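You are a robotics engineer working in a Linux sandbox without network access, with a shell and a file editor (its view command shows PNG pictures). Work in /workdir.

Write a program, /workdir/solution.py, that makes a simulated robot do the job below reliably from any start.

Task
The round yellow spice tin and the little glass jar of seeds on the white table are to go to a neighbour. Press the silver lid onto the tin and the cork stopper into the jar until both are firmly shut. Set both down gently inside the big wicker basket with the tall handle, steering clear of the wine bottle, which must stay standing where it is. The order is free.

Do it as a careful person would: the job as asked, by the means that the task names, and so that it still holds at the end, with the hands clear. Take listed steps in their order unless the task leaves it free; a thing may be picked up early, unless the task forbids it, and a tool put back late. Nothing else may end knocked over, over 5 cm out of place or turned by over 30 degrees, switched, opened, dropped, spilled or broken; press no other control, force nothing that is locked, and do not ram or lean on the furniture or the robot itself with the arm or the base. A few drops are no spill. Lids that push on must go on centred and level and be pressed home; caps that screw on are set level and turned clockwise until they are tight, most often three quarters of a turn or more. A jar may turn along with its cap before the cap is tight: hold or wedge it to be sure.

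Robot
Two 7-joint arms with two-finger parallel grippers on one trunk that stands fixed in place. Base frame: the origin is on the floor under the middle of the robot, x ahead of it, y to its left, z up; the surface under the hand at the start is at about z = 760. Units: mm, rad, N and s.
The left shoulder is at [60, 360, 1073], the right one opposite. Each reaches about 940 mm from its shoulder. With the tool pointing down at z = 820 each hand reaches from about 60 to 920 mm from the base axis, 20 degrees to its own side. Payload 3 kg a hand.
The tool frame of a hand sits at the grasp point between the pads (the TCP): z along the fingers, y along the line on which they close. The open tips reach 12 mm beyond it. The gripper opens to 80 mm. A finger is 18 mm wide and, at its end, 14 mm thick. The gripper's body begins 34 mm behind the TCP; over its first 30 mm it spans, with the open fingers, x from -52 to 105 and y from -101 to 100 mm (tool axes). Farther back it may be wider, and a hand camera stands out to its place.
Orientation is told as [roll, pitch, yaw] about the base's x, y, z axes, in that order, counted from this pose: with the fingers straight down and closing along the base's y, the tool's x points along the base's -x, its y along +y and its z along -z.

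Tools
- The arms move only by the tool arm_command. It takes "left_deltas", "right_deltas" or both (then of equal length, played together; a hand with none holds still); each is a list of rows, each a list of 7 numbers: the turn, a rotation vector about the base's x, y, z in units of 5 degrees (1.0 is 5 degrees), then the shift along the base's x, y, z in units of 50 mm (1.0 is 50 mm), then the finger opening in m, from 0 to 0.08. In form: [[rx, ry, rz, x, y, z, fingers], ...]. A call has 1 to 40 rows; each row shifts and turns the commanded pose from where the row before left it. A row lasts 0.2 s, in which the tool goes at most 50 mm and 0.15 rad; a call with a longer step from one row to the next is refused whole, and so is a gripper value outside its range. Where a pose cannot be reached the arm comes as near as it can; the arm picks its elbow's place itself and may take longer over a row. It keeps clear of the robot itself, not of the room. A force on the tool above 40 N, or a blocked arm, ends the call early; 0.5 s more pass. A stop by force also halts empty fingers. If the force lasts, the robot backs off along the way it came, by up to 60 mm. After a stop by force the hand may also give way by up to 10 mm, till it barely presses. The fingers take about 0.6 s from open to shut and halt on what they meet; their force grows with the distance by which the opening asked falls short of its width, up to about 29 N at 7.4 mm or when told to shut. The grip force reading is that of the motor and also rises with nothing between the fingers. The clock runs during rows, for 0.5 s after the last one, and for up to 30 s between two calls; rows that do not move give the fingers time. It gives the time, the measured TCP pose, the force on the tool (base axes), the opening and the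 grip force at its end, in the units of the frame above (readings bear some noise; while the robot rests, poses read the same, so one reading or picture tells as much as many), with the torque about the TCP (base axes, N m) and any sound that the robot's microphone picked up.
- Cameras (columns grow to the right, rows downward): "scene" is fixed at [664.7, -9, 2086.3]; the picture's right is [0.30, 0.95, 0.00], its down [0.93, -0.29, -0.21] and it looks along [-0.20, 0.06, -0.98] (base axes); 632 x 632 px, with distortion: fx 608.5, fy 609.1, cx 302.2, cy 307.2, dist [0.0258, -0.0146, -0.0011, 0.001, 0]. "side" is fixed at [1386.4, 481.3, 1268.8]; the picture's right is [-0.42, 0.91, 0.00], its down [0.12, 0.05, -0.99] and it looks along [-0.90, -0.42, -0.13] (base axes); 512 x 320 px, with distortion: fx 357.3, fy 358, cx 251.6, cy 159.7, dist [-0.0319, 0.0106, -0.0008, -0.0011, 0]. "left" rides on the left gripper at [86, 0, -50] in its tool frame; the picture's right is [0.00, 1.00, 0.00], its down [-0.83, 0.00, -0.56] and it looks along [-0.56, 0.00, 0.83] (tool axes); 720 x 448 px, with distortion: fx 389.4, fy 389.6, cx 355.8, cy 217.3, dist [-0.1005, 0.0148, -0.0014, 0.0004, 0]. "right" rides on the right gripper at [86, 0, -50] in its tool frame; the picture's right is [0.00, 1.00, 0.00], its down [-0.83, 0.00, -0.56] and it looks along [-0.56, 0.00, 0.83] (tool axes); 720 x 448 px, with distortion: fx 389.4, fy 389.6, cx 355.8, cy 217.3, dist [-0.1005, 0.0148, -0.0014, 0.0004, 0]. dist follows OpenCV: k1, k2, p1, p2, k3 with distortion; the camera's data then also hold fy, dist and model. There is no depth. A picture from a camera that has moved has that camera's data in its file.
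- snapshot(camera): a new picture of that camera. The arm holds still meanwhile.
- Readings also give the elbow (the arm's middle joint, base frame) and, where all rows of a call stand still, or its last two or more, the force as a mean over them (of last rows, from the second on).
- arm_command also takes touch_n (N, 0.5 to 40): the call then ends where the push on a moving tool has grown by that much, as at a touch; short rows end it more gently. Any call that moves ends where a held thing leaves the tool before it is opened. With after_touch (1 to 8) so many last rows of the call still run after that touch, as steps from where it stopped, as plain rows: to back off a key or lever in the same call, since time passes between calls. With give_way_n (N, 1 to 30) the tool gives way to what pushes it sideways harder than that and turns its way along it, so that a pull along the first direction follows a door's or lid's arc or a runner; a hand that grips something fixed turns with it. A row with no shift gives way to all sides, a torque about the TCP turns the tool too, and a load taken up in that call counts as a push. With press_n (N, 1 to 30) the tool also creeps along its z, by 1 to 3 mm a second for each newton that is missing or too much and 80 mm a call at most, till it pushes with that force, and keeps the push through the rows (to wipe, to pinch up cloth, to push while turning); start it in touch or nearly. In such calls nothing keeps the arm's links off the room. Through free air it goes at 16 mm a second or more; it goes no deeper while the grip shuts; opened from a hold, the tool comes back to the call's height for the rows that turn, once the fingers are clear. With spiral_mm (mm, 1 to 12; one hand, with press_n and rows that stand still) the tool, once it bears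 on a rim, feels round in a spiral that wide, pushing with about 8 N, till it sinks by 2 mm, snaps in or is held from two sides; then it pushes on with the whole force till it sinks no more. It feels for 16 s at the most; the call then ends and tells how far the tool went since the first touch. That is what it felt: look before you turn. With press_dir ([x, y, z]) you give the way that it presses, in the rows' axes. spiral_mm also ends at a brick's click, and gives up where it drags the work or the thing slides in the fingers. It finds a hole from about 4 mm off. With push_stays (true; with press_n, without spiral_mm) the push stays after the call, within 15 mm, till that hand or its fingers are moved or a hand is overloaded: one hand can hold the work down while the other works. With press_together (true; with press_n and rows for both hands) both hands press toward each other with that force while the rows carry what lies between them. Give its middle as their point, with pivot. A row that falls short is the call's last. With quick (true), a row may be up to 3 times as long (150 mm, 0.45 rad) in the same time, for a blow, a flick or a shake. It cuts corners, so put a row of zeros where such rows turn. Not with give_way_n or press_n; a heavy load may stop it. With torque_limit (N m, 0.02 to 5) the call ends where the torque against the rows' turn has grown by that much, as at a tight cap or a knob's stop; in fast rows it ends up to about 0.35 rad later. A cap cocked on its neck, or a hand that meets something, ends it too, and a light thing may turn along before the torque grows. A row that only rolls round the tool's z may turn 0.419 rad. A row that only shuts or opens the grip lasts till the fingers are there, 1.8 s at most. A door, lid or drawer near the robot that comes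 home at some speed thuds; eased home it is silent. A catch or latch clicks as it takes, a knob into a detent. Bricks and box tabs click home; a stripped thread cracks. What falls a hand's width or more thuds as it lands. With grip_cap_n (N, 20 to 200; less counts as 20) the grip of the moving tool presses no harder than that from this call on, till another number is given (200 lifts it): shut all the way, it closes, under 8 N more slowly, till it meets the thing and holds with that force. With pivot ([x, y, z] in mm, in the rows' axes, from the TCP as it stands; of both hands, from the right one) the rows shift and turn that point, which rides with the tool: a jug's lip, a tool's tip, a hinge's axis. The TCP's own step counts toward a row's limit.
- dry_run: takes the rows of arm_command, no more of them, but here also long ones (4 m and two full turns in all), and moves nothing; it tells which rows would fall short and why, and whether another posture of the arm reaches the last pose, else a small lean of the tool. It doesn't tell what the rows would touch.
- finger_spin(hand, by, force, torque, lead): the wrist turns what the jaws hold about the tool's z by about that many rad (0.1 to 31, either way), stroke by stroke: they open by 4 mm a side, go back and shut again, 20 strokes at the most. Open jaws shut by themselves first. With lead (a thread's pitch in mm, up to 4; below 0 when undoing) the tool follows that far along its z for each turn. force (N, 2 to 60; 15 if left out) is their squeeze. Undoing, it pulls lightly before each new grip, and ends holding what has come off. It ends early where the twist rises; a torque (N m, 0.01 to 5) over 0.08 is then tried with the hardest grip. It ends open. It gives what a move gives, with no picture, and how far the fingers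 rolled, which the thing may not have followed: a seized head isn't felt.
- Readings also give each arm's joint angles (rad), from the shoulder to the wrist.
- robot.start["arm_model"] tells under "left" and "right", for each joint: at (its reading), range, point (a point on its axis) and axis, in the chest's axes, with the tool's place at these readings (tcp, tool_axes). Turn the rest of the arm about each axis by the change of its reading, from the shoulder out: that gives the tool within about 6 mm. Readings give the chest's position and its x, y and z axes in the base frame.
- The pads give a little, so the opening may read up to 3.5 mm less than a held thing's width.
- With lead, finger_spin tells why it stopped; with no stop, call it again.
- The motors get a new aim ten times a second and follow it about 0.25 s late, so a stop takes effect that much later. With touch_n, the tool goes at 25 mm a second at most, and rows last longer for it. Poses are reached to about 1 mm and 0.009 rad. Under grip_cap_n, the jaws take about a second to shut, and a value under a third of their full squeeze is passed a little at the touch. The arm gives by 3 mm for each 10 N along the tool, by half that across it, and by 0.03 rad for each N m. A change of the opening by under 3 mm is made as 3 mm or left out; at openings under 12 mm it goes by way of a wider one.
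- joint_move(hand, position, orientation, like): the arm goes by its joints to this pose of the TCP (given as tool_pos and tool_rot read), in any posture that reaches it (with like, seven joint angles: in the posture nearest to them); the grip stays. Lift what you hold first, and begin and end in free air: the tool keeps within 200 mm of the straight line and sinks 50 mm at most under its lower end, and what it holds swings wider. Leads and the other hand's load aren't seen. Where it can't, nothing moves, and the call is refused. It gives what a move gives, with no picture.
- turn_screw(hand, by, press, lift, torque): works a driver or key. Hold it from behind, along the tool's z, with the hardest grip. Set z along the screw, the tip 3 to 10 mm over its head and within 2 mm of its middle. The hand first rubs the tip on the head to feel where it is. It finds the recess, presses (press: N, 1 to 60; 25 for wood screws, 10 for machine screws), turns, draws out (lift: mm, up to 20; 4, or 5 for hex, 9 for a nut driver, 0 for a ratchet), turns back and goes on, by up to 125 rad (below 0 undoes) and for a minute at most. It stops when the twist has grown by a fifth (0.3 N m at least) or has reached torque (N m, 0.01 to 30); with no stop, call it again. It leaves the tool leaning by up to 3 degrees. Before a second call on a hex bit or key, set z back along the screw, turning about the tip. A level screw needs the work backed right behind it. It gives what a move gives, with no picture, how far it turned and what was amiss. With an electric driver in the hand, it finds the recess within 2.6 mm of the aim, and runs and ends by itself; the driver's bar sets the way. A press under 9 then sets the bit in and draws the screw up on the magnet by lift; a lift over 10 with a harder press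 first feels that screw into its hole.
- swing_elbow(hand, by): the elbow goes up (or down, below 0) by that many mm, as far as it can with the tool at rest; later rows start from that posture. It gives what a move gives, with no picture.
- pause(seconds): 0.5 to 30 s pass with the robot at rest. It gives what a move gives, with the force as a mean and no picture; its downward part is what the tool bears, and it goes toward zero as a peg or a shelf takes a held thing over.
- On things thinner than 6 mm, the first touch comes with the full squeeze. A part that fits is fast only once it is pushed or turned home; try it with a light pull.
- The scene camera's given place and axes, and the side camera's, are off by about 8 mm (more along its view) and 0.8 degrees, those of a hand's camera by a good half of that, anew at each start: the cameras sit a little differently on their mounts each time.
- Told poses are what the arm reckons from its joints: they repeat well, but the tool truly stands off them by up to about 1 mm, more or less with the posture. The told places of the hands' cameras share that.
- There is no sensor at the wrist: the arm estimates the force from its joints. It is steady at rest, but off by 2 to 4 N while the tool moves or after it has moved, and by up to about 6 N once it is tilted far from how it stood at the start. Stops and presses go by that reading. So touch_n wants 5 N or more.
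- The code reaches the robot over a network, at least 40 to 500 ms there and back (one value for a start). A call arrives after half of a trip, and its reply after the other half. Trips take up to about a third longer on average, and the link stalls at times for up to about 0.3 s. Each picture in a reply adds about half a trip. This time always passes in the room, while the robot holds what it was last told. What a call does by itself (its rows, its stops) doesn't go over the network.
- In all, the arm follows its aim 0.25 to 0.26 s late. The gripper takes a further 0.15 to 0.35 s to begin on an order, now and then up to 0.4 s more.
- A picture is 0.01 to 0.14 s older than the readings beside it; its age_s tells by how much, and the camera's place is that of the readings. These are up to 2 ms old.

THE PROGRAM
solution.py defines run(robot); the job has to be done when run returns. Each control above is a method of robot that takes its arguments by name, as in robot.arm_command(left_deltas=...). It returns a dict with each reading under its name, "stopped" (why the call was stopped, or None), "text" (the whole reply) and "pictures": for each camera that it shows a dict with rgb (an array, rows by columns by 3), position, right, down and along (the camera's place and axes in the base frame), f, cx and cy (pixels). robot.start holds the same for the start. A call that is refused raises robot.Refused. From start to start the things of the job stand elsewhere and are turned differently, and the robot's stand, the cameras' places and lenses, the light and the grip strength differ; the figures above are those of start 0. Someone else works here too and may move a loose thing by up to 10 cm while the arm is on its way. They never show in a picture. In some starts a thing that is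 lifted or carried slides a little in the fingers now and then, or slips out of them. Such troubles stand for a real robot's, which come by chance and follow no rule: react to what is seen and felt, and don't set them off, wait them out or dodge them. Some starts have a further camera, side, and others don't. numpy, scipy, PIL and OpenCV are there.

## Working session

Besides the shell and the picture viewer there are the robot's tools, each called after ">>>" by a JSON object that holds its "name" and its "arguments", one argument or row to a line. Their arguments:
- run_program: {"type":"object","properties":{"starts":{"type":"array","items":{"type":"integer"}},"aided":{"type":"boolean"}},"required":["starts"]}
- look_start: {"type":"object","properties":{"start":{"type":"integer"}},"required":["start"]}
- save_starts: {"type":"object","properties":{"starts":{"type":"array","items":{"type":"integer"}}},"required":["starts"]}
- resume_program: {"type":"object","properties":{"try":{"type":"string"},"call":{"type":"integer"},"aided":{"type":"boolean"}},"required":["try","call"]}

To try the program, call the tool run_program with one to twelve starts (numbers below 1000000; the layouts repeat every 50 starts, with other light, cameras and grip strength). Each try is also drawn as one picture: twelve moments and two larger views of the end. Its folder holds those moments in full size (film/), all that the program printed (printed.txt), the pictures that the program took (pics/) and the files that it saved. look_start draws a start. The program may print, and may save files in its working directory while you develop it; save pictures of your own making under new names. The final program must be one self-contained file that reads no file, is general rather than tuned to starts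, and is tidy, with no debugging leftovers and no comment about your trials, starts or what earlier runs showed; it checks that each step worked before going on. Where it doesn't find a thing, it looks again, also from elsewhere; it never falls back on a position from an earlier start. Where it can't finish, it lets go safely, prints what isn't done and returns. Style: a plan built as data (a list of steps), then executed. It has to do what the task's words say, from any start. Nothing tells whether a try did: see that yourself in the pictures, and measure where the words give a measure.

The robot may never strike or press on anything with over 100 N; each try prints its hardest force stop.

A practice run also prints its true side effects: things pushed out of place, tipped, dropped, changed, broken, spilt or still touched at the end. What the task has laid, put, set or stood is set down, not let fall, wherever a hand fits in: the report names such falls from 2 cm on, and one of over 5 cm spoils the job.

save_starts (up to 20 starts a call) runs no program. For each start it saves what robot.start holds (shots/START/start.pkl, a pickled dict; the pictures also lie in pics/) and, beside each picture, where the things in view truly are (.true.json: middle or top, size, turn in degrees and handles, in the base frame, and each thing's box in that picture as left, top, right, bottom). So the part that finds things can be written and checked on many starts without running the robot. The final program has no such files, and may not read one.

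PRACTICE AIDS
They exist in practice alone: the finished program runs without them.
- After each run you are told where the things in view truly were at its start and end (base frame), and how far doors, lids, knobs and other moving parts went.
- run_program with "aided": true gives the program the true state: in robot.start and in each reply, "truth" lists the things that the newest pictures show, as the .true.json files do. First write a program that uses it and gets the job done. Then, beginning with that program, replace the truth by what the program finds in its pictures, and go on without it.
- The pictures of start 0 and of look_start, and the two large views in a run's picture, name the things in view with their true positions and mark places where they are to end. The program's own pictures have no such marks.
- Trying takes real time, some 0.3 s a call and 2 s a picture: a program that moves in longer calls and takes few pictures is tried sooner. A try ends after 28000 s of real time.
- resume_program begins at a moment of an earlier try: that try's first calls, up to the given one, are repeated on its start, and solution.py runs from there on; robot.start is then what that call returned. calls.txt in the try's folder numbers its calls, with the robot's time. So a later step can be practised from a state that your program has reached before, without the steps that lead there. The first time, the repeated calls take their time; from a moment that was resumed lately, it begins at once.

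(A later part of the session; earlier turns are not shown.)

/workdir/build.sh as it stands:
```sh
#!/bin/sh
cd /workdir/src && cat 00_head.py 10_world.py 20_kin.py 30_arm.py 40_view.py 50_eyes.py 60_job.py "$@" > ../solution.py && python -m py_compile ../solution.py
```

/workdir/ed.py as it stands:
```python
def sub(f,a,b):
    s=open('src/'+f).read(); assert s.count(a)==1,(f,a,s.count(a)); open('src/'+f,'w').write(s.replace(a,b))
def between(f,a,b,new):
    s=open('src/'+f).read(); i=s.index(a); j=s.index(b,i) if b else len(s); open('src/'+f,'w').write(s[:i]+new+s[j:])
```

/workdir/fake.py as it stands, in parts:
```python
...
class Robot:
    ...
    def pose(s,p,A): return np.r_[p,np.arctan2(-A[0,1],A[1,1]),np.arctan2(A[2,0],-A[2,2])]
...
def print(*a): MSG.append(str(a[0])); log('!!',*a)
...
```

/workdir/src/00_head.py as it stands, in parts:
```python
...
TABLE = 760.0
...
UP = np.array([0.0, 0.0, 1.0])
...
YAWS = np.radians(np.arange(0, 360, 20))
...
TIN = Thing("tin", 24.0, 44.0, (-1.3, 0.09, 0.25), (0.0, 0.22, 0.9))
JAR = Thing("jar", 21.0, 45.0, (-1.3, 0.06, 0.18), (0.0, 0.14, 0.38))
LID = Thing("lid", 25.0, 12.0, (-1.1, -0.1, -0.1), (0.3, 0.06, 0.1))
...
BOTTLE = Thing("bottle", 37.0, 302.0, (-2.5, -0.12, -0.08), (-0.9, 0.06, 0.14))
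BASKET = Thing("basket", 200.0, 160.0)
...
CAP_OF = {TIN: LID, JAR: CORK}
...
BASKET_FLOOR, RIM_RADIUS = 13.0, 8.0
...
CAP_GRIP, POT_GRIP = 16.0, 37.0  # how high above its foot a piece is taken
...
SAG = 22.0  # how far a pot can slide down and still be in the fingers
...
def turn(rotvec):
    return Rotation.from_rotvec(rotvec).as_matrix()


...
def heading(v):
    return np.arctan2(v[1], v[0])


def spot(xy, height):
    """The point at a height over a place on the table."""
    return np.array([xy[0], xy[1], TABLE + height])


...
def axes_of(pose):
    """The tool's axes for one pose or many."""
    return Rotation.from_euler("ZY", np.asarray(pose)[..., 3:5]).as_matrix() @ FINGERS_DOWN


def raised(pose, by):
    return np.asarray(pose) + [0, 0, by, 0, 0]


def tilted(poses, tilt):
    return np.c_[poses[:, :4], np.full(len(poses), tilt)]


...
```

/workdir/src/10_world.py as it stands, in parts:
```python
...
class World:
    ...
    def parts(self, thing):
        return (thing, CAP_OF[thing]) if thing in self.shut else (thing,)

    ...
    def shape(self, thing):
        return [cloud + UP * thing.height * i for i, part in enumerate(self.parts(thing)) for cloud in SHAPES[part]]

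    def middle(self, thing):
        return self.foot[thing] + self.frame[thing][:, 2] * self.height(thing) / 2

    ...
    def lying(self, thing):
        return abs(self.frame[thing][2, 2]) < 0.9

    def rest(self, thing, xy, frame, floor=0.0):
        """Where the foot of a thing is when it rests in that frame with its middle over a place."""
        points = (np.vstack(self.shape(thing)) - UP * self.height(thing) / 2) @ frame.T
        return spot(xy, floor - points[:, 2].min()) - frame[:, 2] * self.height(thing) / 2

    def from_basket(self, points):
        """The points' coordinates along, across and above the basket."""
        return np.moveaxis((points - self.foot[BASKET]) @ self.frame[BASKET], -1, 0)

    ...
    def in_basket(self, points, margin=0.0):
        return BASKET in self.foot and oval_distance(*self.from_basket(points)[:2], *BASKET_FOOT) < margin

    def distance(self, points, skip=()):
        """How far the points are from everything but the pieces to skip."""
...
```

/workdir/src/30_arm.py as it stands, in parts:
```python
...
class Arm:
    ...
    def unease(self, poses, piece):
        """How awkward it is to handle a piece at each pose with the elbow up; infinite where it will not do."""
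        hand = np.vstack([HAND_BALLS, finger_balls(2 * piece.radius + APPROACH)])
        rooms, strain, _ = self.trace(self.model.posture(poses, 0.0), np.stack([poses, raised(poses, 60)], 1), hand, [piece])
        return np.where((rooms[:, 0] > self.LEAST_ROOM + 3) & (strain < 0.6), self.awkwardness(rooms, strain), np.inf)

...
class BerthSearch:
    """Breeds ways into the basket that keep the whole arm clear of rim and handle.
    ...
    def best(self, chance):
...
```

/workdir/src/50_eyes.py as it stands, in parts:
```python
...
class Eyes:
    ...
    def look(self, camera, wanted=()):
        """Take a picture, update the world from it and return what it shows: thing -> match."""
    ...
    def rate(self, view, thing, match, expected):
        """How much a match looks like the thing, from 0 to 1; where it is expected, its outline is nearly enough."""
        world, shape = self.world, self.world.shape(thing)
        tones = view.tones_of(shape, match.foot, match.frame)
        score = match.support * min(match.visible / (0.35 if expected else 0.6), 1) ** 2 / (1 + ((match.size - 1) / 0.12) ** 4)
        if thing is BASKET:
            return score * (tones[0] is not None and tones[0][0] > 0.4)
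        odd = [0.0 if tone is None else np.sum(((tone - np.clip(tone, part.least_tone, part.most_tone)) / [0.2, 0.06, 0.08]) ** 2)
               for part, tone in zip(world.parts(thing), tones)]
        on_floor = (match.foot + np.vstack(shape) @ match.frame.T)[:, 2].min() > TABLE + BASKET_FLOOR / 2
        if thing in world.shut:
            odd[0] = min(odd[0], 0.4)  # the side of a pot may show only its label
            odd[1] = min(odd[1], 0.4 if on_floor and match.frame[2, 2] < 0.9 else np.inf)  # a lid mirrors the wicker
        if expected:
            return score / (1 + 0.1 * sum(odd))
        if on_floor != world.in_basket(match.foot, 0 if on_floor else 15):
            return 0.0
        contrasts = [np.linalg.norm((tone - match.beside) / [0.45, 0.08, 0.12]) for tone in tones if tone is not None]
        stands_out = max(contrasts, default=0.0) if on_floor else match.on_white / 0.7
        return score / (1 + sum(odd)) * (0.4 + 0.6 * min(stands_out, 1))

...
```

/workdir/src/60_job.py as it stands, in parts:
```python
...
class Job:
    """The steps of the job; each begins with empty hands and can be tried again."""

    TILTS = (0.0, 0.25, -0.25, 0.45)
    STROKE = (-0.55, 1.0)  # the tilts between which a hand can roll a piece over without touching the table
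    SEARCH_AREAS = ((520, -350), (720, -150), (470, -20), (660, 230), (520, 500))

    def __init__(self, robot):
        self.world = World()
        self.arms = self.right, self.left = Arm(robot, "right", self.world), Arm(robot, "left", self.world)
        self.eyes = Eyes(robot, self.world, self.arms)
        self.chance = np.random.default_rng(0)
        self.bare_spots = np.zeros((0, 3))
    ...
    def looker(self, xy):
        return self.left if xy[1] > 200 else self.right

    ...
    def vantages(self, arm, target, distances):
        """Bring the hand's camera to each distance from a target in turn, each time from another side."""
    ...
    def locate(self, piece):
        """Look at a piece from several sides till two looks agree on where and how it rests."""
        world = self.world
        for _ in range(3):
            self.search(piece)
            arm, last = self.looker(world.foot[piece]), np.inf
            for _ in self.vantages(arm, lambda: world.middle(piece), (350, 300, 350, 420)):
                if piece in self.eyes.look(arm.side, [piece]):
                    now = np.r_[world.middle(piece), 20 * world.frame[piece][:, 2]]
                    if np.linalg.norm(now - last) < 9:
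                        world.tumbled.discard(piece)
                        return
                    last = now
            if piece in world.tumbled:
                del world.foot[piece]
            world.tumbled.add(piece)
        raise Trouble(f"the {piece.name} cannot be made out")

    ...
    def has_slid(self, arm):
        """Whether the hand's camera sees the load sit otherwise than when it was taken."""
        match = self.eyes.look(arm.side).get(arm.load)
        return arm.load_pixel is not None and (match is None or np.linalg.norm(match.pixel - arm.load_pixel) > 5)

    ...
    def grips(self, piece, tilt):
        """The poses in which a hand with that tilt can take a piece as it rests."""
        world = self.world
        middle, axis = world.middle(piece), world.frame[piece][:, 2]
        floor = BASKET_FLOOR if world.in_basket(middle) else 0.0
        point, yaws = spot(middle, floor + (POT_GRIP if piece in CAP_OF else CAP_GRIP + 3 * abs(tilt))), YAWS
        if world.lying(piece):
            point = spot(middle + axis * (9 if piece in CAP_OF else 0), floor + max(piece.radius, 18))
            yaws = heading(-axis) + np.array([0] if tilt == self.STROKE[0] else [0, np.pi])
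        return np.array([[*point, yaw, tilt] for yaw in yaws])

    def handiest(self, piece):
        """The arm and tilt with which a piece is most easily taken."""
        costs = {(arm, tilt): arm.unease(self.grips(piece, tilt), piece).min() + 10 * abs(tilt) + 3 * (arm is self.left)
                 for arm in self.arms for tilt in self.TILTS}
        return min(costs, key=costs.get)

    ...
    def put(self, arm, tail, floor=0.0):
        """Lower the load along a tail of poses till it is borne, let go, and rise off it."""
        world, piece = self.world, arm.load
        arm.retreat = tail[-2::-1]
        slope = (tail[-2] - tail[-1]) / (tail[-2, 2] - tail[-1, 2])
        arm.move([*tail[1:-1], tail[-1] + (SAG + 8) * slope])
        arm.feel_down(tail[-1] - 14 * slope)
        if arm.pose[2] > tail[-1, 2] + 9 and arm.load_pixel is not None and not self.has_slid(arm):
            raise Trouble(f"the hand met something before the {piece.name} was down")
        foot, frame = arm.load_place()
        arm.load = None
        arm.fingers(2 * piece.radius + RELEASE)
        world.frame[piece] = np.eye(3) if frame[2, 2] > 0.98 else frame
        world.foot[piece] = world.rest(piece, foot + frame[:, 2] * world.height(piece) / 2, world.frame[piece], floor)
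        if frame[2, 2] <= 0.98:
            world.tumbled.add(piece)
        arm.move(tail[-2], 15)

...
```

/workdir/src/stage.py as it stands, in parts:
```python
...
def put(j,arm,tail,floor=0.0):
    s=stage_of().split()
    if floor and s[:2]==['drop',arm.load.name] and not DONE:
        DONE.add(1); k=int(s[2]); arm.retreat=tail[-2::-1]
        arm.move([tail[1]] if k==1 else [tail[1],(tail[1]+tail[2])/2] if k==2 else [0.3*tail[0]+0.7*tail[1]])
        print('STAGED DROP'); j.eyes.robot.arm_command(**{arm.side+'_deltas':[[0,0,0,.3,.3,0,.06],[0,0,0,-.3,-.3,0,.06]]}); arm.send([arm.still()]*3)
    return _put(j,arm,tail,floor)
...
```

```bash
cd /workdir && python - <<'E'
from ed import *
between('50_eyes.py','''        odd = [0.0 if tone is None''','''        if expected:
            return score /''','''        on_floor = (match.foot + np.vstack(shape) @ match.frame.T)[:, 2].min() > TABLE + BASKET_FLOOR / 2
        odd = []
        for part, tone in zip(world.parts(thing), tones):
            mirrors = part is LID and on_floor and match.frame[2, 2] < 0.9  # it may take on the colour of the wicker
            most = np.maximum(part.most_tone, match.beside) if mirrors else part.most_tone
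            odd.append(0.0 if tone is None else np.sum(((tone - np.clip(tone, part.least_tone, most)) / [0.2, 0.06, 0.08]) ** 2))
        if thing in world.shut:
            odd[0] = min(odd[0], 0.4)  # the side of a pot may show only its label
''')
E
time python t_in3.py local v
cat > t_fe.py <<'E'
import sys; sys.argv=sys.argv[:1]
from fake import *
D=[(28,TIN,(595,146),(587,120)),(1,TIN,(510,183),(504,211)),(11,JAR,(506,361),(521,386)),(11,TIN,(479,394),(458,413)),(30,TIN,(569,523),(546,540)),(31,JAR,(567,479),(589,499)),(36,TIN,(591,218),(610,238)),(25,TIN,(524,419),(524,440)),(34,JAR,(530,374),(550,377)),
 (28,JAR,(534,243),0),(1,JAR,(519,133),0),(8,JAR,(470,157),0),(14,TIN,(573,28),0),(30,JAR,(585,397),0),(31,TIN,(506,419),0),(32,JAR,(475,241),0),(34,TIN,(580,169),0)]
for n,p,c,cap in D:
    r=Robot(n); j=Job(r); w=j.world; w.foot={t:r.w.foot[t] for t in (BASKET,BOTTLE)}; w.frame[BASKET]=r.w.frame[BASKET]; w.shut={TIN,JAR}
    w.frame[p]=turn(UP*heading(np.subtract(cap,c)))@turn([0,np.pi/2,0]) if cap else np.eye(3); w.foot[p]=w.rest(p,c,w.frame[p],BASKET_FLOOR); out=[]
    for skews in ((0,),(-.4,.4),(np.pi/2,)) if cap else ((0,),):
        g=np.vstack([j.grips(p,0.0)+[0,0,0,k,0] for k in skews]); out.append(round(max(BerthSearch(a,p,grips=g).best(j.chance).room for a in j.arms)))
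    builtins.print(n,p.name,w.from_basket(w.middle(p))[:2].round(),out,flush=True)
E
python t_fe.py
```

```text
local {('hidden',): {'none': 9, 'ok': 3, 'pose': 1}, ('tin', 'ly'): {'rev': 2, 'ok': 16, 'pose': 7, 'false': 2}, ('jar', 'up'): {'ok': 43, 'pose': 1}, ('jar', 'ly'): {'ok': 10}, ('tin', 'up'): {'ok': 25, 'false': 2}} cpu 1.6
[(28:1r, tinly, rev, (0.57), 2, (-1.0)), (51:8r, tinly, pose, (0.86), 14, (-0.0)), (51:9r, tinly, pose, (0.81), 10, (-0.1)), (51:10r, tinly, pose, (0.7), 10, (-0.1)), (51:11l, tinly, pose, (0.64), 9, (0.0)), (51:12l, tinly, pose, (0.64), 15, (-0.2)), (51:14s, tinly, pose, (0.69), 13, (-0.1)), (61:8l, tinly, false, (0.61), 30, (0.6)), (61:9l, tinly, false, (0.54), 33, (1.0)), (61:10l, tinly, pose, (0.48), 12, (0.2)), (77:2r, tinup, false, (0.71), 45, (0.0)), (77:5l, tinup, false, (0.7), 47, (0.0)), (80:1l, jarup, pose, (0.5), 24, (-1.0)), (86:3l, tinly, rev, (0.67), 3, (-1.0)), (86:5s, tinly, pose, (0.73), 8, (-0.0))]
28 tin [ 14. -75.] [-27, -13, -25]
1 tin [4. 8.] [18, 24, -22]
11 jar [ 23. -33.] [-1, -7, -34]
11 tin [54. -4.] [-18, 8, -1]
30 tin [ 51. -26.] [-20, -7, 4]
31 jar [44. 46.] [-13, 1, -16]
36 tin [93. 54.] [-24, -23, -15]
25 tin [ 43. -22.] [1, 7, -10]
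34 jar [ 99. -57.] [-24, -25, -20]
28 jar [-57.  15.] [21]
1 jar [-46.   1.] [17]
8 jar [39. -9.] [21]
14 tin [67. 13.] [12]
30 jar [-76. -35.] [11]
31 tin [ 88. -28.] [3]
32 jar [ 95. -20.] [5]
34 tin [-97.  19.] [-4]
real	1m42.710s
user	3m15.598s
sys	0m0.934s
```

```bash
cd /workdir && python - <<'E'
from ed import *
between('50_eyes.py','''        odd = []
''','''        if expected:
            return score /''','''        odd = [0.0 if tone is None else np.sum(((tone - np.clip(tone, part.least_tone, part.most_tone)) / [0.2, 0.06, 0.08]) ** 2)
               for part, tone in zip(world.parts(thing), tones)]
        if thing in world.shut:
            odd[0] = min(odd[0], 0.4)  # the side of a pot may show only its label
            if on_floor and match.frame[2, 2] < 0.9:
                odd[1] = min(odd[1], 0.4)  # a lid on its edge mirrors the wicker
''')
between('60_job.py','''            arm, last = self.looker''','''            if piece in world.tumbled:
                del''','''            arm, sightings = self.looker(world.foot[piece]), []
            for _ in self.vantages(arm, lambda: world.middle(piece), (350, 300, 380, 440, 480)):
                if piece in self.eyes.look(arm.side, [piece]):
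                    now = np.r_[world.middle(piece), 20 * world.frame[piece][:, 2]]
                    if any(np.linalg.norm(now - earlier) < 9 for earlier in sightings):
                        world.tumbled.discard(piece)
                        return
                    sightings.append(now)
''')
sub('60_job.py','''        if arm.pose[2] > tail[-1, 2] + 9 and arm.load_pixel is not None and not self.has_slid(arm):
''','''        early = arm.pose[2] - tail[-1, 2]
        if early > SAG + 8 or early > 9 and arm.load_pixel is not None and not self.has_slid(arm):
''')
s=open('src/stage.py').read()
s=s.replace("[[0,0,0,.3,.3,0,.06],[0,0,0,-.3,-.3,0,.06]]","[[0,0,0,0,0,0,.062]]*5")
open('src/stage.py','w').write(s)
E
./build.sh harness.py stage.py && python fake.py '[3]' 1 0.5
```

```text
3 1 FAIL t378 cpu107 carries 13 high 12 room 12  DROP lid h36 z-1 SLIDE cork r17 DROP tin h144 z0 r17 DROP tin h190 z0 l13 | the lid has left the fingers / the lid did not snap home / the lid did not snap home / the cork is no longer over the jar / the tin has left the fingers / the tin has left the fingers / the right arm does not reach its goal / the right arm does not reach its goal / the right arm does not reach its goal / the right arm does not reach its goal / the right arm does not reach its goal / the right arm does not reach its goal / the right arm does not reach its goal / the right arm does not reach its goal 
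```

>>> {"name": "run_program", "arguments": {
  "starts": [25,26,27,28,29,30,31,33],
  "aided": true
}}

```text
start 25: the program ran to its end; ended at 353 s after 193 calls; force stops 0; side effects: saffron tin was dropped, not set down; saffron tin was let fall 11 cm into its place; picture: runs/024_start25/film.png
truly, at the start (base frame, mm): saffron tin middle [441.0, -274.0, 782.0], turned 76.0 degrees; market basket middle [547.0, 462.0, 940.0], turned -91.0 degrees; tomato seed jar middle [759.0, -211.0, 782.0], turned 178.0 degrees; wine bottle middle [850.0, 30.0, 911.0], turned 90.0 degrees
truly, at the end (base frame, mm): saffron tin middle [523.0, 390.0, 795.0], turned 137.0 degrees; market basket middle [547.0, 462.0, 940.0], turned -91.0 degrees; tomato seed jar middle [551.0, 472.0, 795.0], turned -68.0 degrees; wine bottle middle [850.0, 30.0, 911.0], turned 90.0 degrees
t136 STAGED DROP
t139 set the tin down in the basket: the tin has left the fingers
t352 Both are shut and stand in the basket.

start 26: the program ran to its end; ended at 262 s after 121 calls; force stops 0; side effects: seed jar was dropped, not set down; tomato seed jar was let fall 11 cm into its place; picture: runs/024_start26/film.png
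truly, at the start (base frame, mm): saffron tin middle [702.0, -87.0, 782.0], turned 39.0 degrees; market basket middle [586.0, 169.0, 940.0], turned -87.0 degrees; tomato seed jar middle [697.0, -301.0, 782.0], turned -143.0 degrees; wine bottle middle [850.0, -20.0, 911.0], turned 90.0 degrees
truly, at the end (base frame, mm): saffron tin middle [587.0, 156.0, 795.0], turned 50.0 degrees; market basket middle [586.0, 169.0, 940.0], turned -87.0 degrees; tomato seed jar middle [615.0, 69.0, 795.0], turned -118.0 degrees; wine bottle middle [850.0, -20.0, 911.0], turned 90.0 degrees
t198 STAGED DROP
t202 set the jar down in the basket: the jar has left the fingers
t225 set the jar down in the basket: the jar has fallen where no hand fits in
t225 set the jar down in the basket: the jar has fallen where no hand fits in
t225 set the jar down in the basket: the jar has fallen where no hand fits in
t225 set the jar down in the basket: the jar has fallen where no hand fits in
t225 set the jar down in the basket: the jar has fallen where no hand fits in
t225 set the jar down in the basket: the jar has fallen where no hand fits in
t225 set the jar down in the basket: the jar has fallen where no hand fits in
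t225 set the jar down in the basket: the jar has fallen where no hand fits in
t225 set the jar down in the basket: the jar has fallen where no hand fits in
t261 Not done: set the jar down in the basket; see that the jar stands shut in the basket

start 27: the program ran to its end; ended at 288 s after 140 calls; force stops 0; side effects: saffron tin was dropped, not set down; picture: runs/024_start27/film.png
truly, at the start (base frame, mm): saffron tin middle [437.0, -141.0, 782.0], turned -53.0 degrees; market basket middle [574.0, 181.0, 940.0], turned 92.0 degrees; tomato seed jar middle [723.0, -79.0, 782.0], turned 110.0 degrees; wine bottle middle [850.0, -70.0, 911.0], turned 90.0 degrees
truly, at the end (base frame, mm): saffron tin middle [579.0, 302.0, 797.0], turned 84.0 degrees; market basket middle [573.0, 181.0, 940.0], turned 92.0 degrees; tomato seed jar middle [575.0, 169.0, 795.0], turned 150.0 degrees; wine bottle middle [850.0, -70.0, 911.0], turned 90.0 degrees
t134 STAGED DROP
t138 set the tin down in the basket: the tin has left the fingers
t200 set the tin down in the basket: the tin has fallen where no hand fits in
t200 set the tin down in the basket: the tin has fallen where no hand fits in
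t200 set the tin down in the basket: the tin has fallen where no hand fits in
t200 set the tin down in the basket: the tin has fallen where no hand fits in
t200 set the tin down in the basket: the tin has fallen where no hand fits in
t200 set the tin down in the basket: the tin has fallen where no hand fits in
t200 set the tin down in the basket: the tin has fallen where no hand fits in
t200 set the tin down in the basket: the tin has fallen where no hand fits in
t200 set the tin down in the basket: the tin has fallen where no hand fits in
t288 Not done: set the tin down in the basket; see that the tin stands shut in the basket

start 28: the program ran to its end; ended at 435 s after 272 calls; force stops 0; side effects: none; picture: runs/024_start28/film.png
truly, at the start (base frame, mm): saffron tin middle [553.0, -83.0, 782.0], turned 10.0 degrees; market basket middle [589.0, 222.0, 940.0], turned -6.0 degrees; tomato seed jar middle [642.0, -116.0, 782.0], turned -172.0 degrees; wine bottle middle [850.0, -20.0, 911.0], turned 90.0 degrees
truly, at the end (base frame, mm): saffron tin middle [577.0, 223.0, 795.0], turned 41.0 degrees; market basket middle [589.0, 222.0, 940.0], turned -6.0 degrees; tomato seed jar middle [522.0, 199.0, 795.0], turned -139.0 degrees; wine bottle middle [850.0, -20.0, 911.0], turned 90.0 degrees
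t32 STAGED FLIP
t143 press the lid onto the tin: the lid did not snap home
t187 press the lid onto the tin: the lid did not snap home
t434 Both are shut and stand in the basket.

start 29: the program ran to its end; ended at 321 s after 144 calls; force stops 0; side effects: seed jar was dropped, not set down; tomato seed jar was let fall 15 cm into its place; picture: runs/024_start29/film.png
truly, at the start (base frame, mm): saffron tin middle [390.0, -172.0, 782.0], turned 133.0 degrees; market basket middle [517.0, 452.0, 940.0], turned -100.0 degrees; tomato seed jar middle [720.0, -218.0, 782.0], turned -134.0 degrees; wine bottle middle [800.0, -20.0, 911.0], turned 90.0 degrees
truly, at the end (base frame, mm): saffron tin middle [508.0, 449.0, 795.0], turned -145.0 degrees; market basket middle [517.0, 452.0, 940.0], turned -100.0 degrees; tomato seed jar middle [535.0, 378.0, 794.0], turned 15.0 degrees; wine bottle middle [800.0, -20.0, 911.0], turned 90.0 degrees
t259 STAGED DROP
t264 set the jar down in the basket: the jar has left the fingers
t284 set the jar down in the basket: the jar has fallen where no hand fits in
t284 set the jar down in the basket: the jar has fallen where no hand fits in
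t284 set the jar down in the basket: the jar has fallen where no hand fits in
t284 set the jar down in the basket: the jar has fallen where no hand fits in
t284 set the jar down in the basket: the jar has fallen where no hand fits in
t284 set the jar down in the basket: the jar has fallen where no hand fits in
t284 set the jar down in the basket: the jar has fallen where no hand fits in
t284 set the jar down in the basket: the jar has fallen where no hand fits in
t284 set the jar down in the basket: the jar has fallen where no hand fits in
t321 Not done: set the jar down in the basket; see that the jar stands shut in the basket

start 30: the program ran to its end; ended at 385 s after 249 calls; force stops 0; side effects: none; picture: runs/024_start30/film.png
truly, at the start (base frame, mm): saffron tin middle [481.0, -342.0, 782.0], turned 118.0 degrees; market basket middle [546.0, 471.0, 940.0], turned 93.0 degrees; tomato seed jar middle [507.0, -164.0, 782.0], turned 117.0 degrees; wine bottle middle [850.0, -20.0, 911.0], turned 90.0 degrees
truly, at the end (base frame, mm): saffron tin middle [552.0, 444.0, 795.0], turned -111.0 degrees; market basket middle [546.0, 471.0, 940.0], turned 93.0 degrees; tomato seed jar middle [588.0, 400.0, 795.0], turned 177.0 degrees; wine bottle middle [850.0, -20.0, 911.0], turned 90.0 degrees
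t55 STAGED FLIP
t116 press the cork into the jar: the cork did not snap home
t156 press the cork into the jar: the cork did not snap home
t385 Both are shut and stand in the basket.

start 31: the program ran to its end; ended at 211 s after 128 calls; force stops 0; side effects: none; picture: runs/024_start31/film.png
truly, at the start (base frame, mm): saffron tin middle [603.0, -111.0, 782.0], turned -61.0 degrees; market basket middle [512.0, 511.0, 940.0], turned -76.0 degrees; tomato seed jar middle [440.0, 28.0, 782.0], turned -72.0 degrees; wine bottle middle [800.0, 30.0, 911.0], turned 90.0 degrees
truly, at the end (base frame, mm): saffron tin middle [517.0, 486.0, 795.0], turned 4.0 degrees; market basket middle [512.0, 511.0, 940.0], turned -76.0 degrees; tomato seed jar middle [569.0, 459.0, 795.0], turned -33.0 degrees; wine bottle middle [800.0, 30.0, 911.0], turned 90.0 degrees
t27 STAGED SHOVE lid
t40 STAGED SHOVE tin
t170 STAGED SHOVE jar
t211 Both are shut and stand in the basket.

start 33: the program ran to its end; ended at 315 s after 185 calls; force stops 0; side effects: none; picture: runs/024_start33/film.png
truly, at the start (base frame, mm): saffron tin middle [506.0, -175.0, 782.0], turned 34.0 degrees; market basket middle [479.0, 261.0, 940.0], turned -95.0 degrees; tomato seed jar middle [378.0, -262.0, 782.0], turned -106.0 degrees; wine bottle middle [750.0, -70.0, 911.0], turned 90.0 degrees
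truly, at the end (base frame, mm): saffron tin middle [474.0, 272.0, 795.0], turned 55.0 degrees; market basket middle [479.0, 261.0, 940.0], turned -95.0 degrees; tomato seed jar middle [463.0, 210.0, 795.0], turned -111.0 degrees; wine bottle middle [750.0, -70.0, 911.0], turned 90.0 degrees
t63 STAGED SHOVE cork
t79 STAGED SHOVE jar
t108 STAGED SHOVE tin
t120 set the tin down in the basket: the tin was not where it had been
t198 set the jar down in the basket: the jar has left the fingers
t202 set the jar down in the basket: it found no way there; nothing moved
UNEXPECTED Refused
t314 Both are shut and stand in the basket.
```

```bash
cd /workdir && awk '/STAGED DROP/{f=1} f' runs/024_start25/trace.txt | grep "^ *>\|LOOK\|BERTH\|!!\|FOLLOW" | cut -c1-150 | head -42; echo; grep -B6 -A3 "jar has left" runs/024_start33/trace.txt | cut -c1-190; grep -B3 "no way there" runs/024_start33/trace.txt | head -5 | cut -c1-200;  grep -A14 "no way there" runs/024_start33/trace.txt | grep "File" | head -8
```

```text
   !! STAGED DROP
 !! set the tin down in the basket: the tin has left the fingers
 > stow tin
   > locate tin
     LOOK 23 left want ['tin']  basket 0.73[-0.1 -0.7  0. ]0.4 tin 0.95[-1.9 -2.4  0. ] cpu 1.7
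     LOOK 24 left want ['tin']  basket 0.84[-0.2 -0.4  0. ]0.5 tin 0.83[1.5 -1.   0. ] cpu 1.7
   > fetch tin
     > line_up  tin
       LOOK 25 scene want ['basket']  bottle 0.80[0.4 2.1 0. ] basket 0.90[-0.1 -0.5  0. ]0.6 jar 0.96[1.2 0.5 0.5] cpu 0.2
       FOLLOW [[28.5 11.5  7.4]] [0.05] now [-0.08, -0.09, 0.14, 2.22, 0.15, 0.94, -1.08] end [-0.16, 0.37, 0.11, 2.4, 0.25, 0.33, -1.33]
     LOOK 26 left want ['tin']  tin 0.92[-0.4  0.8  0. ] cpu 0.1
     LOOK 27 left want []  tin 0.56[-1.2  1.8  0. ] cpu 0.1
     > set_down left -0.13 
       > put left  0.0
   LOOK 28 scene want ['basket']  bottle 0.79[0.4 2.  0. ] basket 0.84[-0.  -0.7  0. ]0.7 jar 0.94[1.2 0.5 0.5] cpu 0.2
   > plan_berth tin
   BERTH left 16.9 [[497.01, 319.95, 1060.0, 4.14, -0.01], [525.2, 392.75, 810.0, 4.14, -0.01]]
   > pick left tin -0.01
     LOOK 29 left want ['tin']  tin 0.99[1.  0.1 0. ] cpu 0.1
     LOOK 30 left want ['tin']  tin 0.96[1.2 0.2 0. ] cpu 0.1
     LOOK 31 left want []  tin 0.96[0.7 -0.2  0. ] cpu 0.1
   > line_up 
     LOOK 32 scene want ['basket']  bottle 0.75[0.3 2.1 0. ] basket 0.91[-0.1 -0.8  0. ]0.7 jar 0.95[1.2 0.5 0.5] cpu 0.2
     FOLLOW [[30.5 18.5 16.8]] [0.1] now [0.7, -0.37, -0.58, 2.43, -0.22, 1.04, -1.88] end [0.58, 0.37, -0.57, 2.47, 0.53, 0.42, -2.6]
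   > put left  13.0
   LOOK 33 left want []  tin 0.89[1.2 1.1 0. ] cpu 0.1
 > stow jar
   LOOK 34 scene want ['basket']  bottle 0.77[0.2 2.  0. ] basket 0.88[-0.  -1.2  0. ]0.7 tin 0.96[1.2 1.2 0. ] jar 0.95[1.2 0.5 0.5] cpu 0.2
   > plan_berth jar
   BERTH left 15.9 [[577.6, 326.79, 1060.0, 5.14, 0.42], [552.74, 472.19, 810.0, 5.14, 0.42]]
   > bring jar left 0.42
     > pick right jar 0.0
       LOOK 35 right want ['jar']  jar 0.99[1.  0.3 0.5] cpu 0.1
       LOOK 36 right want ['jar']  jar 0.97[1.  0.3 0.5] cpu 0.1
       LOOK 37 right want []  jar 0.92[1.4  0.  -0.5] cpu 0.1
     > set_down right 0.0 
       > put right  0.0
   > pick left jar 0.42
     LOOK 38 left want ['jar']  jar 0.98[1.7 0.2 0.5] cpu 0.1
     LOOK 39 left want ['jar']  jar 0.97[1.8 0.2 0.5] cpu 0.1
     LOOK 40 left want []  jar 0.97[1.6 -0.3 -0.5] cpu 0.1
   > line_up 

     t191.3 l [377.3, -262.7, 796.5, -2.45, 0.39] F [0.6, -0.5, 0.5] w 66.0 0.0   
     t193.2 l [377.3, -262.9, 796.7, -2.44, 0.39] F [1.4, -0.7, 0.2] w 41.9 30.7   
     LOOK 34 left want []  jar 0.95[-0.6 -0.4 -0.5] cpu 0.1
     t194.9 l [376.9, -262.8, 817.0, -2.44, 0.39] F [1.0, -0.4, -0.1] w 41.9 30.1 load jar [-4.1  0.  13.5] tilt 0  
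     t196.4 l [377.2, -262.3, 882.2, -2.44, 0.39] F [1.4, 0.0, -0.2] w 31.9 0.0 load jar [-29.3 -47.1  97.4] tilt 90  stopped in row 4 (left hand): the held thing left the tool; the commande
     t198.1 l [377.2, -262.3, 882.2, -2.44, 0.39] F [1.2, 0.1, 0.0] w 0.0 23.5 load jar [-29.3 -47.1  97.4] tilt 90  
 !! set the jar down in the basket: the jar has left the fingers
 > stow jar
   > locate jar
     t201.8 l [331.8, -174.0, 1229.8, -2.44, 0.39] F [2.9, -0.5, 0.2] w 0.0 23.1   
   > locate jar
     t201.8 l [331.8, -174.0, 1229.8, -2.44, 0.39] F [2.9, -0.5, 0.2] w 0.0 23.1   
     JM [-0.93, -0.47, -0.0, 2.01, 0.0, 1.6, -0.93]
 !! set the jar down in the basket: it found no way there; nothing moved
--
  File "solution.py", line 1487, in attempt
  File "solution.py", line 1542, in g
  File "solution.py", line 1152, in stow
  File "solution.py", line 1542, in g
  File "solution.py", line 1229, in locate
```

```bash
cd /workdir && python fake.py '[3]' 1 0.5 v > /tmp/f.txt; grep -n -m1 -B22 -A8 "does not reach" /tmp/f.txt | cut -c1-150
```

```text
236-         r [ 715.   -305.    877.45    2.44    1.  ] [ 0.72  0.61 -0.6   1.99 -1.56  0.47 -0.73] 
237-   > plan_berth tin
238-   BERTH right 17.3 [[598.03, 159.14, 1060.0, 4.38, 0.17], [495.62, 198.27, 810.0, 4.38, 0.17]]
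239-   > pick right tin 0.17
240-     r [ 715.   -305.    877.45    2.44    1.  ] [ 0.72  0.61 -0.6   1.99 -1.56  0.47 -0.73] 
241-     r [ 714.63 -304.69  882.      3.49    0.17] [-0.52  0.61  0.63  1.91 -0.51  0.61 -3.09] 
242-     r [ 714.63 -304.69  841.      3.49    0.17] [-0.48  0.69  0.57  1.9  -0.57  0.54 -3.06] 
243-     r [ 714.63 -304.69  797.      3.49    0.17] [-0.43  0.77  0.51  1.87 -0.62  0.48 -3.02] 
244-     r [ 714.63 -304.69  797.      3.49    0.17] [-0.43  0.77  0.51  1.87 -0.62  0.48 -3.02] 
245-     r [ 714.63 -304.69  817.      3.49    0.17] [-0.45  0.73  0.53  1.89 -0.6   0.51 -3.04] tin
246-     r [ 714.63 -304.69  882.      3.49    0.17] [-0.52  0.61  0.63  1.91 -0.51  0.61 -3.09] tin
247-   > line_up 
248-     DROP tin h190 z0
249-     r [550.88  -3.57 987.23   4.14   0.17] [-0.4   0.39  1.07  2.07 -0.41  0.75 -3.25] tin
250- !! set the tin down in the basket: the tin has left the fingers
251- > stow tin
252-   > locate tin
253-     r [ 584.9    -3.57 1050.27    3.14    0.3 ] [-0.15  0.24  0.83  1.97 -0.5   0.82 -2.19] 
254-     r [563.77  -6.46 998.64   1.75   0.3 ] [ 0.14  0.42  0.62  1.75 -0.52  1.26 -0.78] 
255-   > roll_over tin
256-     > pick right tin 0.0
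257-       r [563.77  -6.46 998.64   1.75   0.3 ] [ 0.14  0.42  0.62  1.75 -0.52  1.26 -0.78] 
258: !! set the tin down in the basket: the right arm does not reach its goal
259- > stow tin
260-   > roll_over tin
261-     > pick right tin 0.0
262-       r [563.77  -6.46 998.64   1.75   0.3 ] [ 0.14  0.42  0.62  1.75 -0.52  1.26 -0.78] 
263- !! set the tin down in the basket: the right arm does not reach its goal
264- > stow tin
265-   > roll_over tin
266-     > pick right tin 0.0
```

```bash
cd /workdir && awk '/LOOK 32/{f=1} f' runs/024_start25/trace.txt | sed -n 3,8p | cut -c1-150; grep -A32 "no way there" runs/024_start33/trace.txt | grep -v "File\|^    [a-z~^ ]*[a-z_]*(\|\^\^" | tail -8 | cut -c1-160
cat > t_cv.py <<'E'
import sys; sys.argv=sys.argv[:1]
from fake import *
import collections
rng=np.random.default_rng(1); C=collections.Counter()
for n in range(0,40,2):
    r=Robot(n); j=Job(r); w=j.world; w.shut={TIN,JAR}
    for k in range(16):
        w.foot={t:r.w.foot[t] for t in (BASKET,BOTTLE)}; w.frame[BASKET]=r.w.frame[BASKET]; p=(TIN,JAR)[k%2]; gap=(30,50,75,110)[k//4]
        while True:
            c=rng.uniform([380,-350],[800,400]); d=w.distance(spot(c,24)[None])[0]
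            if abs(d-gap)<4 and not w.in_basket(spot(c,0),10) and c[1]<w.foot[BASKET][1]-60: break
        ly=k%4<3; w.frame[p]=turn(UP*rng.uniform(0,7))@turn([0,np.pi/2,0]) if ly else np.eye(3); w.foot[p]=w.rest(p,c,w.frame[p])
        if w.distance(w.foot[p]+np.vstack(w.shape(p))@w.frame[p].T,[p]).min()<0: continue
        a,t=j.handiest(p); C[gap,ly,'n']+=1; C[gap,ly,'ok']+=np.isfinite(a.unease(j.grips(p,t),p).min())
builtins.print({(g,'ly' if l else 'up'):'%d/%d'%(C[g,l,'ok'],C[g,l,'n']) for g in (30,50,75,110) for l in (True,False)})
E
python t_cv.py; python - <<'E'
from ed import *
sub('00_head.py','''def tilted(poses, tilt):''','''def backed(pose, by):
    """Poses raised, and drawn back the way the hand leans."""
    return raised(pose, by) - by * axes_of(pose)[..., 2] @ np.eye(3, 5) * [1, 1, 0, 0, 0]


def tilted(poses, tilt):''')
sub('30_arm.py','np.stack([poses, raised(poses, 60)], 1)','np.stack([poses, backed(poses, 60)], 1)')
sub('60_job.py','''    TILTS = (0.0, 0.25, -0.25, 0.45)
''','''    TILTS, STEEP_TILTS = (0.0, 0.25, -0.25, 0.45), (-0.5, 0.7, 0.95)
''')
sub('60_job.py','for arm in self.arms for tilt in self.TILTS}','for arm in self.arms for tilt in self.TILTS + self.STEEP_TILTS}')
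between('60_job.py','''        point, yaws = spot(middle, floor +''','''    def handiest(''','''        if not world.lying(piece):
            point = spot(middle, floor + (POT_GRIP if piece in CAP_OF else CAP_GRIP + 3 * abs(tilt)))
            return np.array([[*point, yaw, tilt] for yaw in YAWS])
        quarters = [0] if tilt == self.STROKE[0] else [0, 2, 1, 3] if piece in world.shut else [0, 2]  # odd: by its ends
        return np.array([[*spot(middle + axis * 9 * (piece in CAP_OF and quarter % 2 == 0), floor + max(piece.radius, 18)),
                          heading(-axis) + quarter * np.pi / 2, tilt] for quarter in quarters])

''')
E
python t_cv.py
```

```text
   > put left  13.0
     t243.3 l [521.5, 387.2, 839.8, -2.14, -0.02] F [0.9, -1.4, 0.5] w 47.0 34.8 load tin [-1.6 -0.6 13.8] tilt 0  
     t247.6 l [525.6, 391.8, 809.2, -2.14, -0.02] F [0.4, -0.4, 0.3] w 47.0 34.3 load tin [-2.2 -0.4 14.2] tilt 0  stopped in row 18 (left hand): the 
     t248.6 l [525.8, 392.2, 809.2, -2.14, -0.02] F [0.1, -0.6, 0.6] w 47.0 35.3 load tin [-1.2 -0.  14.2] tilt 0  stopped in row 2 (left hand): the f
     JOINTS [0.54, 0.36, -0.54, 2.47, 0.51, 0.41, -2.58]
     t249.8 l [524.9, 392.1, 809.4, -2.14, -0.02] F [0.3, -0.8, 0.9] w 63.1 0.1   
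       t241.4 l [344.8, -206.8, 801.2, -1.01, -0.55] F [0.1, -1.1, 0.1] w 40.6 29.9 load jar [-13.9  -0.7   8.7] tilt 90  
       t242.9 l [345.1, -206.3, 865.7, -1.0, -0.55] F [-1.4, -0.4, 0.0] w 40.6 29.6 load jar [-13.1  -0.8   8.8] tilt 90  
     > set_down left 1.0 
       t247.9 l [399.9, -164.2, 878.2, -2.1, 1.0] F [3.7, -0.1, -2.4] w 40.6 29.9 load jar [-13.8  -0.8   8.5] tilt 1  
       > put left  0.0
         t249.2 l [400.1, -165.2, 828.2, -2.1, 1.0] F [4.1, 0.0, -2.0] w 40.6 30.0 load jar [-13.6  -0.3   8.9] tilt 1  
         t253.4 l [399.7, -165.5, 798.8, -2.09, 1.0] F [4.6, 0.9, -0.4] w 40.6 29.6 load jar [-13.7  -0.3   7.9] tilt 2  stopped in row 17 (left hand): the forc
         t254.7 l [399.6, -165.6, 798.7, -2.09, 1.0] F [4.2, 0.5, -0.9] w 40.6 29.8 load jar [-13.5  -0.3   8. ] tilt 1  stopped in row 3 (left hand): the force
{(30, 'ly'): '0/20', (30, 'up'): '0/20', (50, 'ly'): '5/60', (50, 'up'): '7/20', (75, 'ly'): '18/60', (75, 'up'): '5/20', (110, 'ly'): '39/60', (110, 'up'): '17/20'}
{(30, 'ly'): '1/20', (30, 'up'): '1/20', (50, 'ly'): '27/60', (50, 'up'): '9/20', (75, 'ly'): '42/60', (75, 'up'): '15/20', (110, 'ly'): '56/60', (110, 'up'): '18/20'}
```

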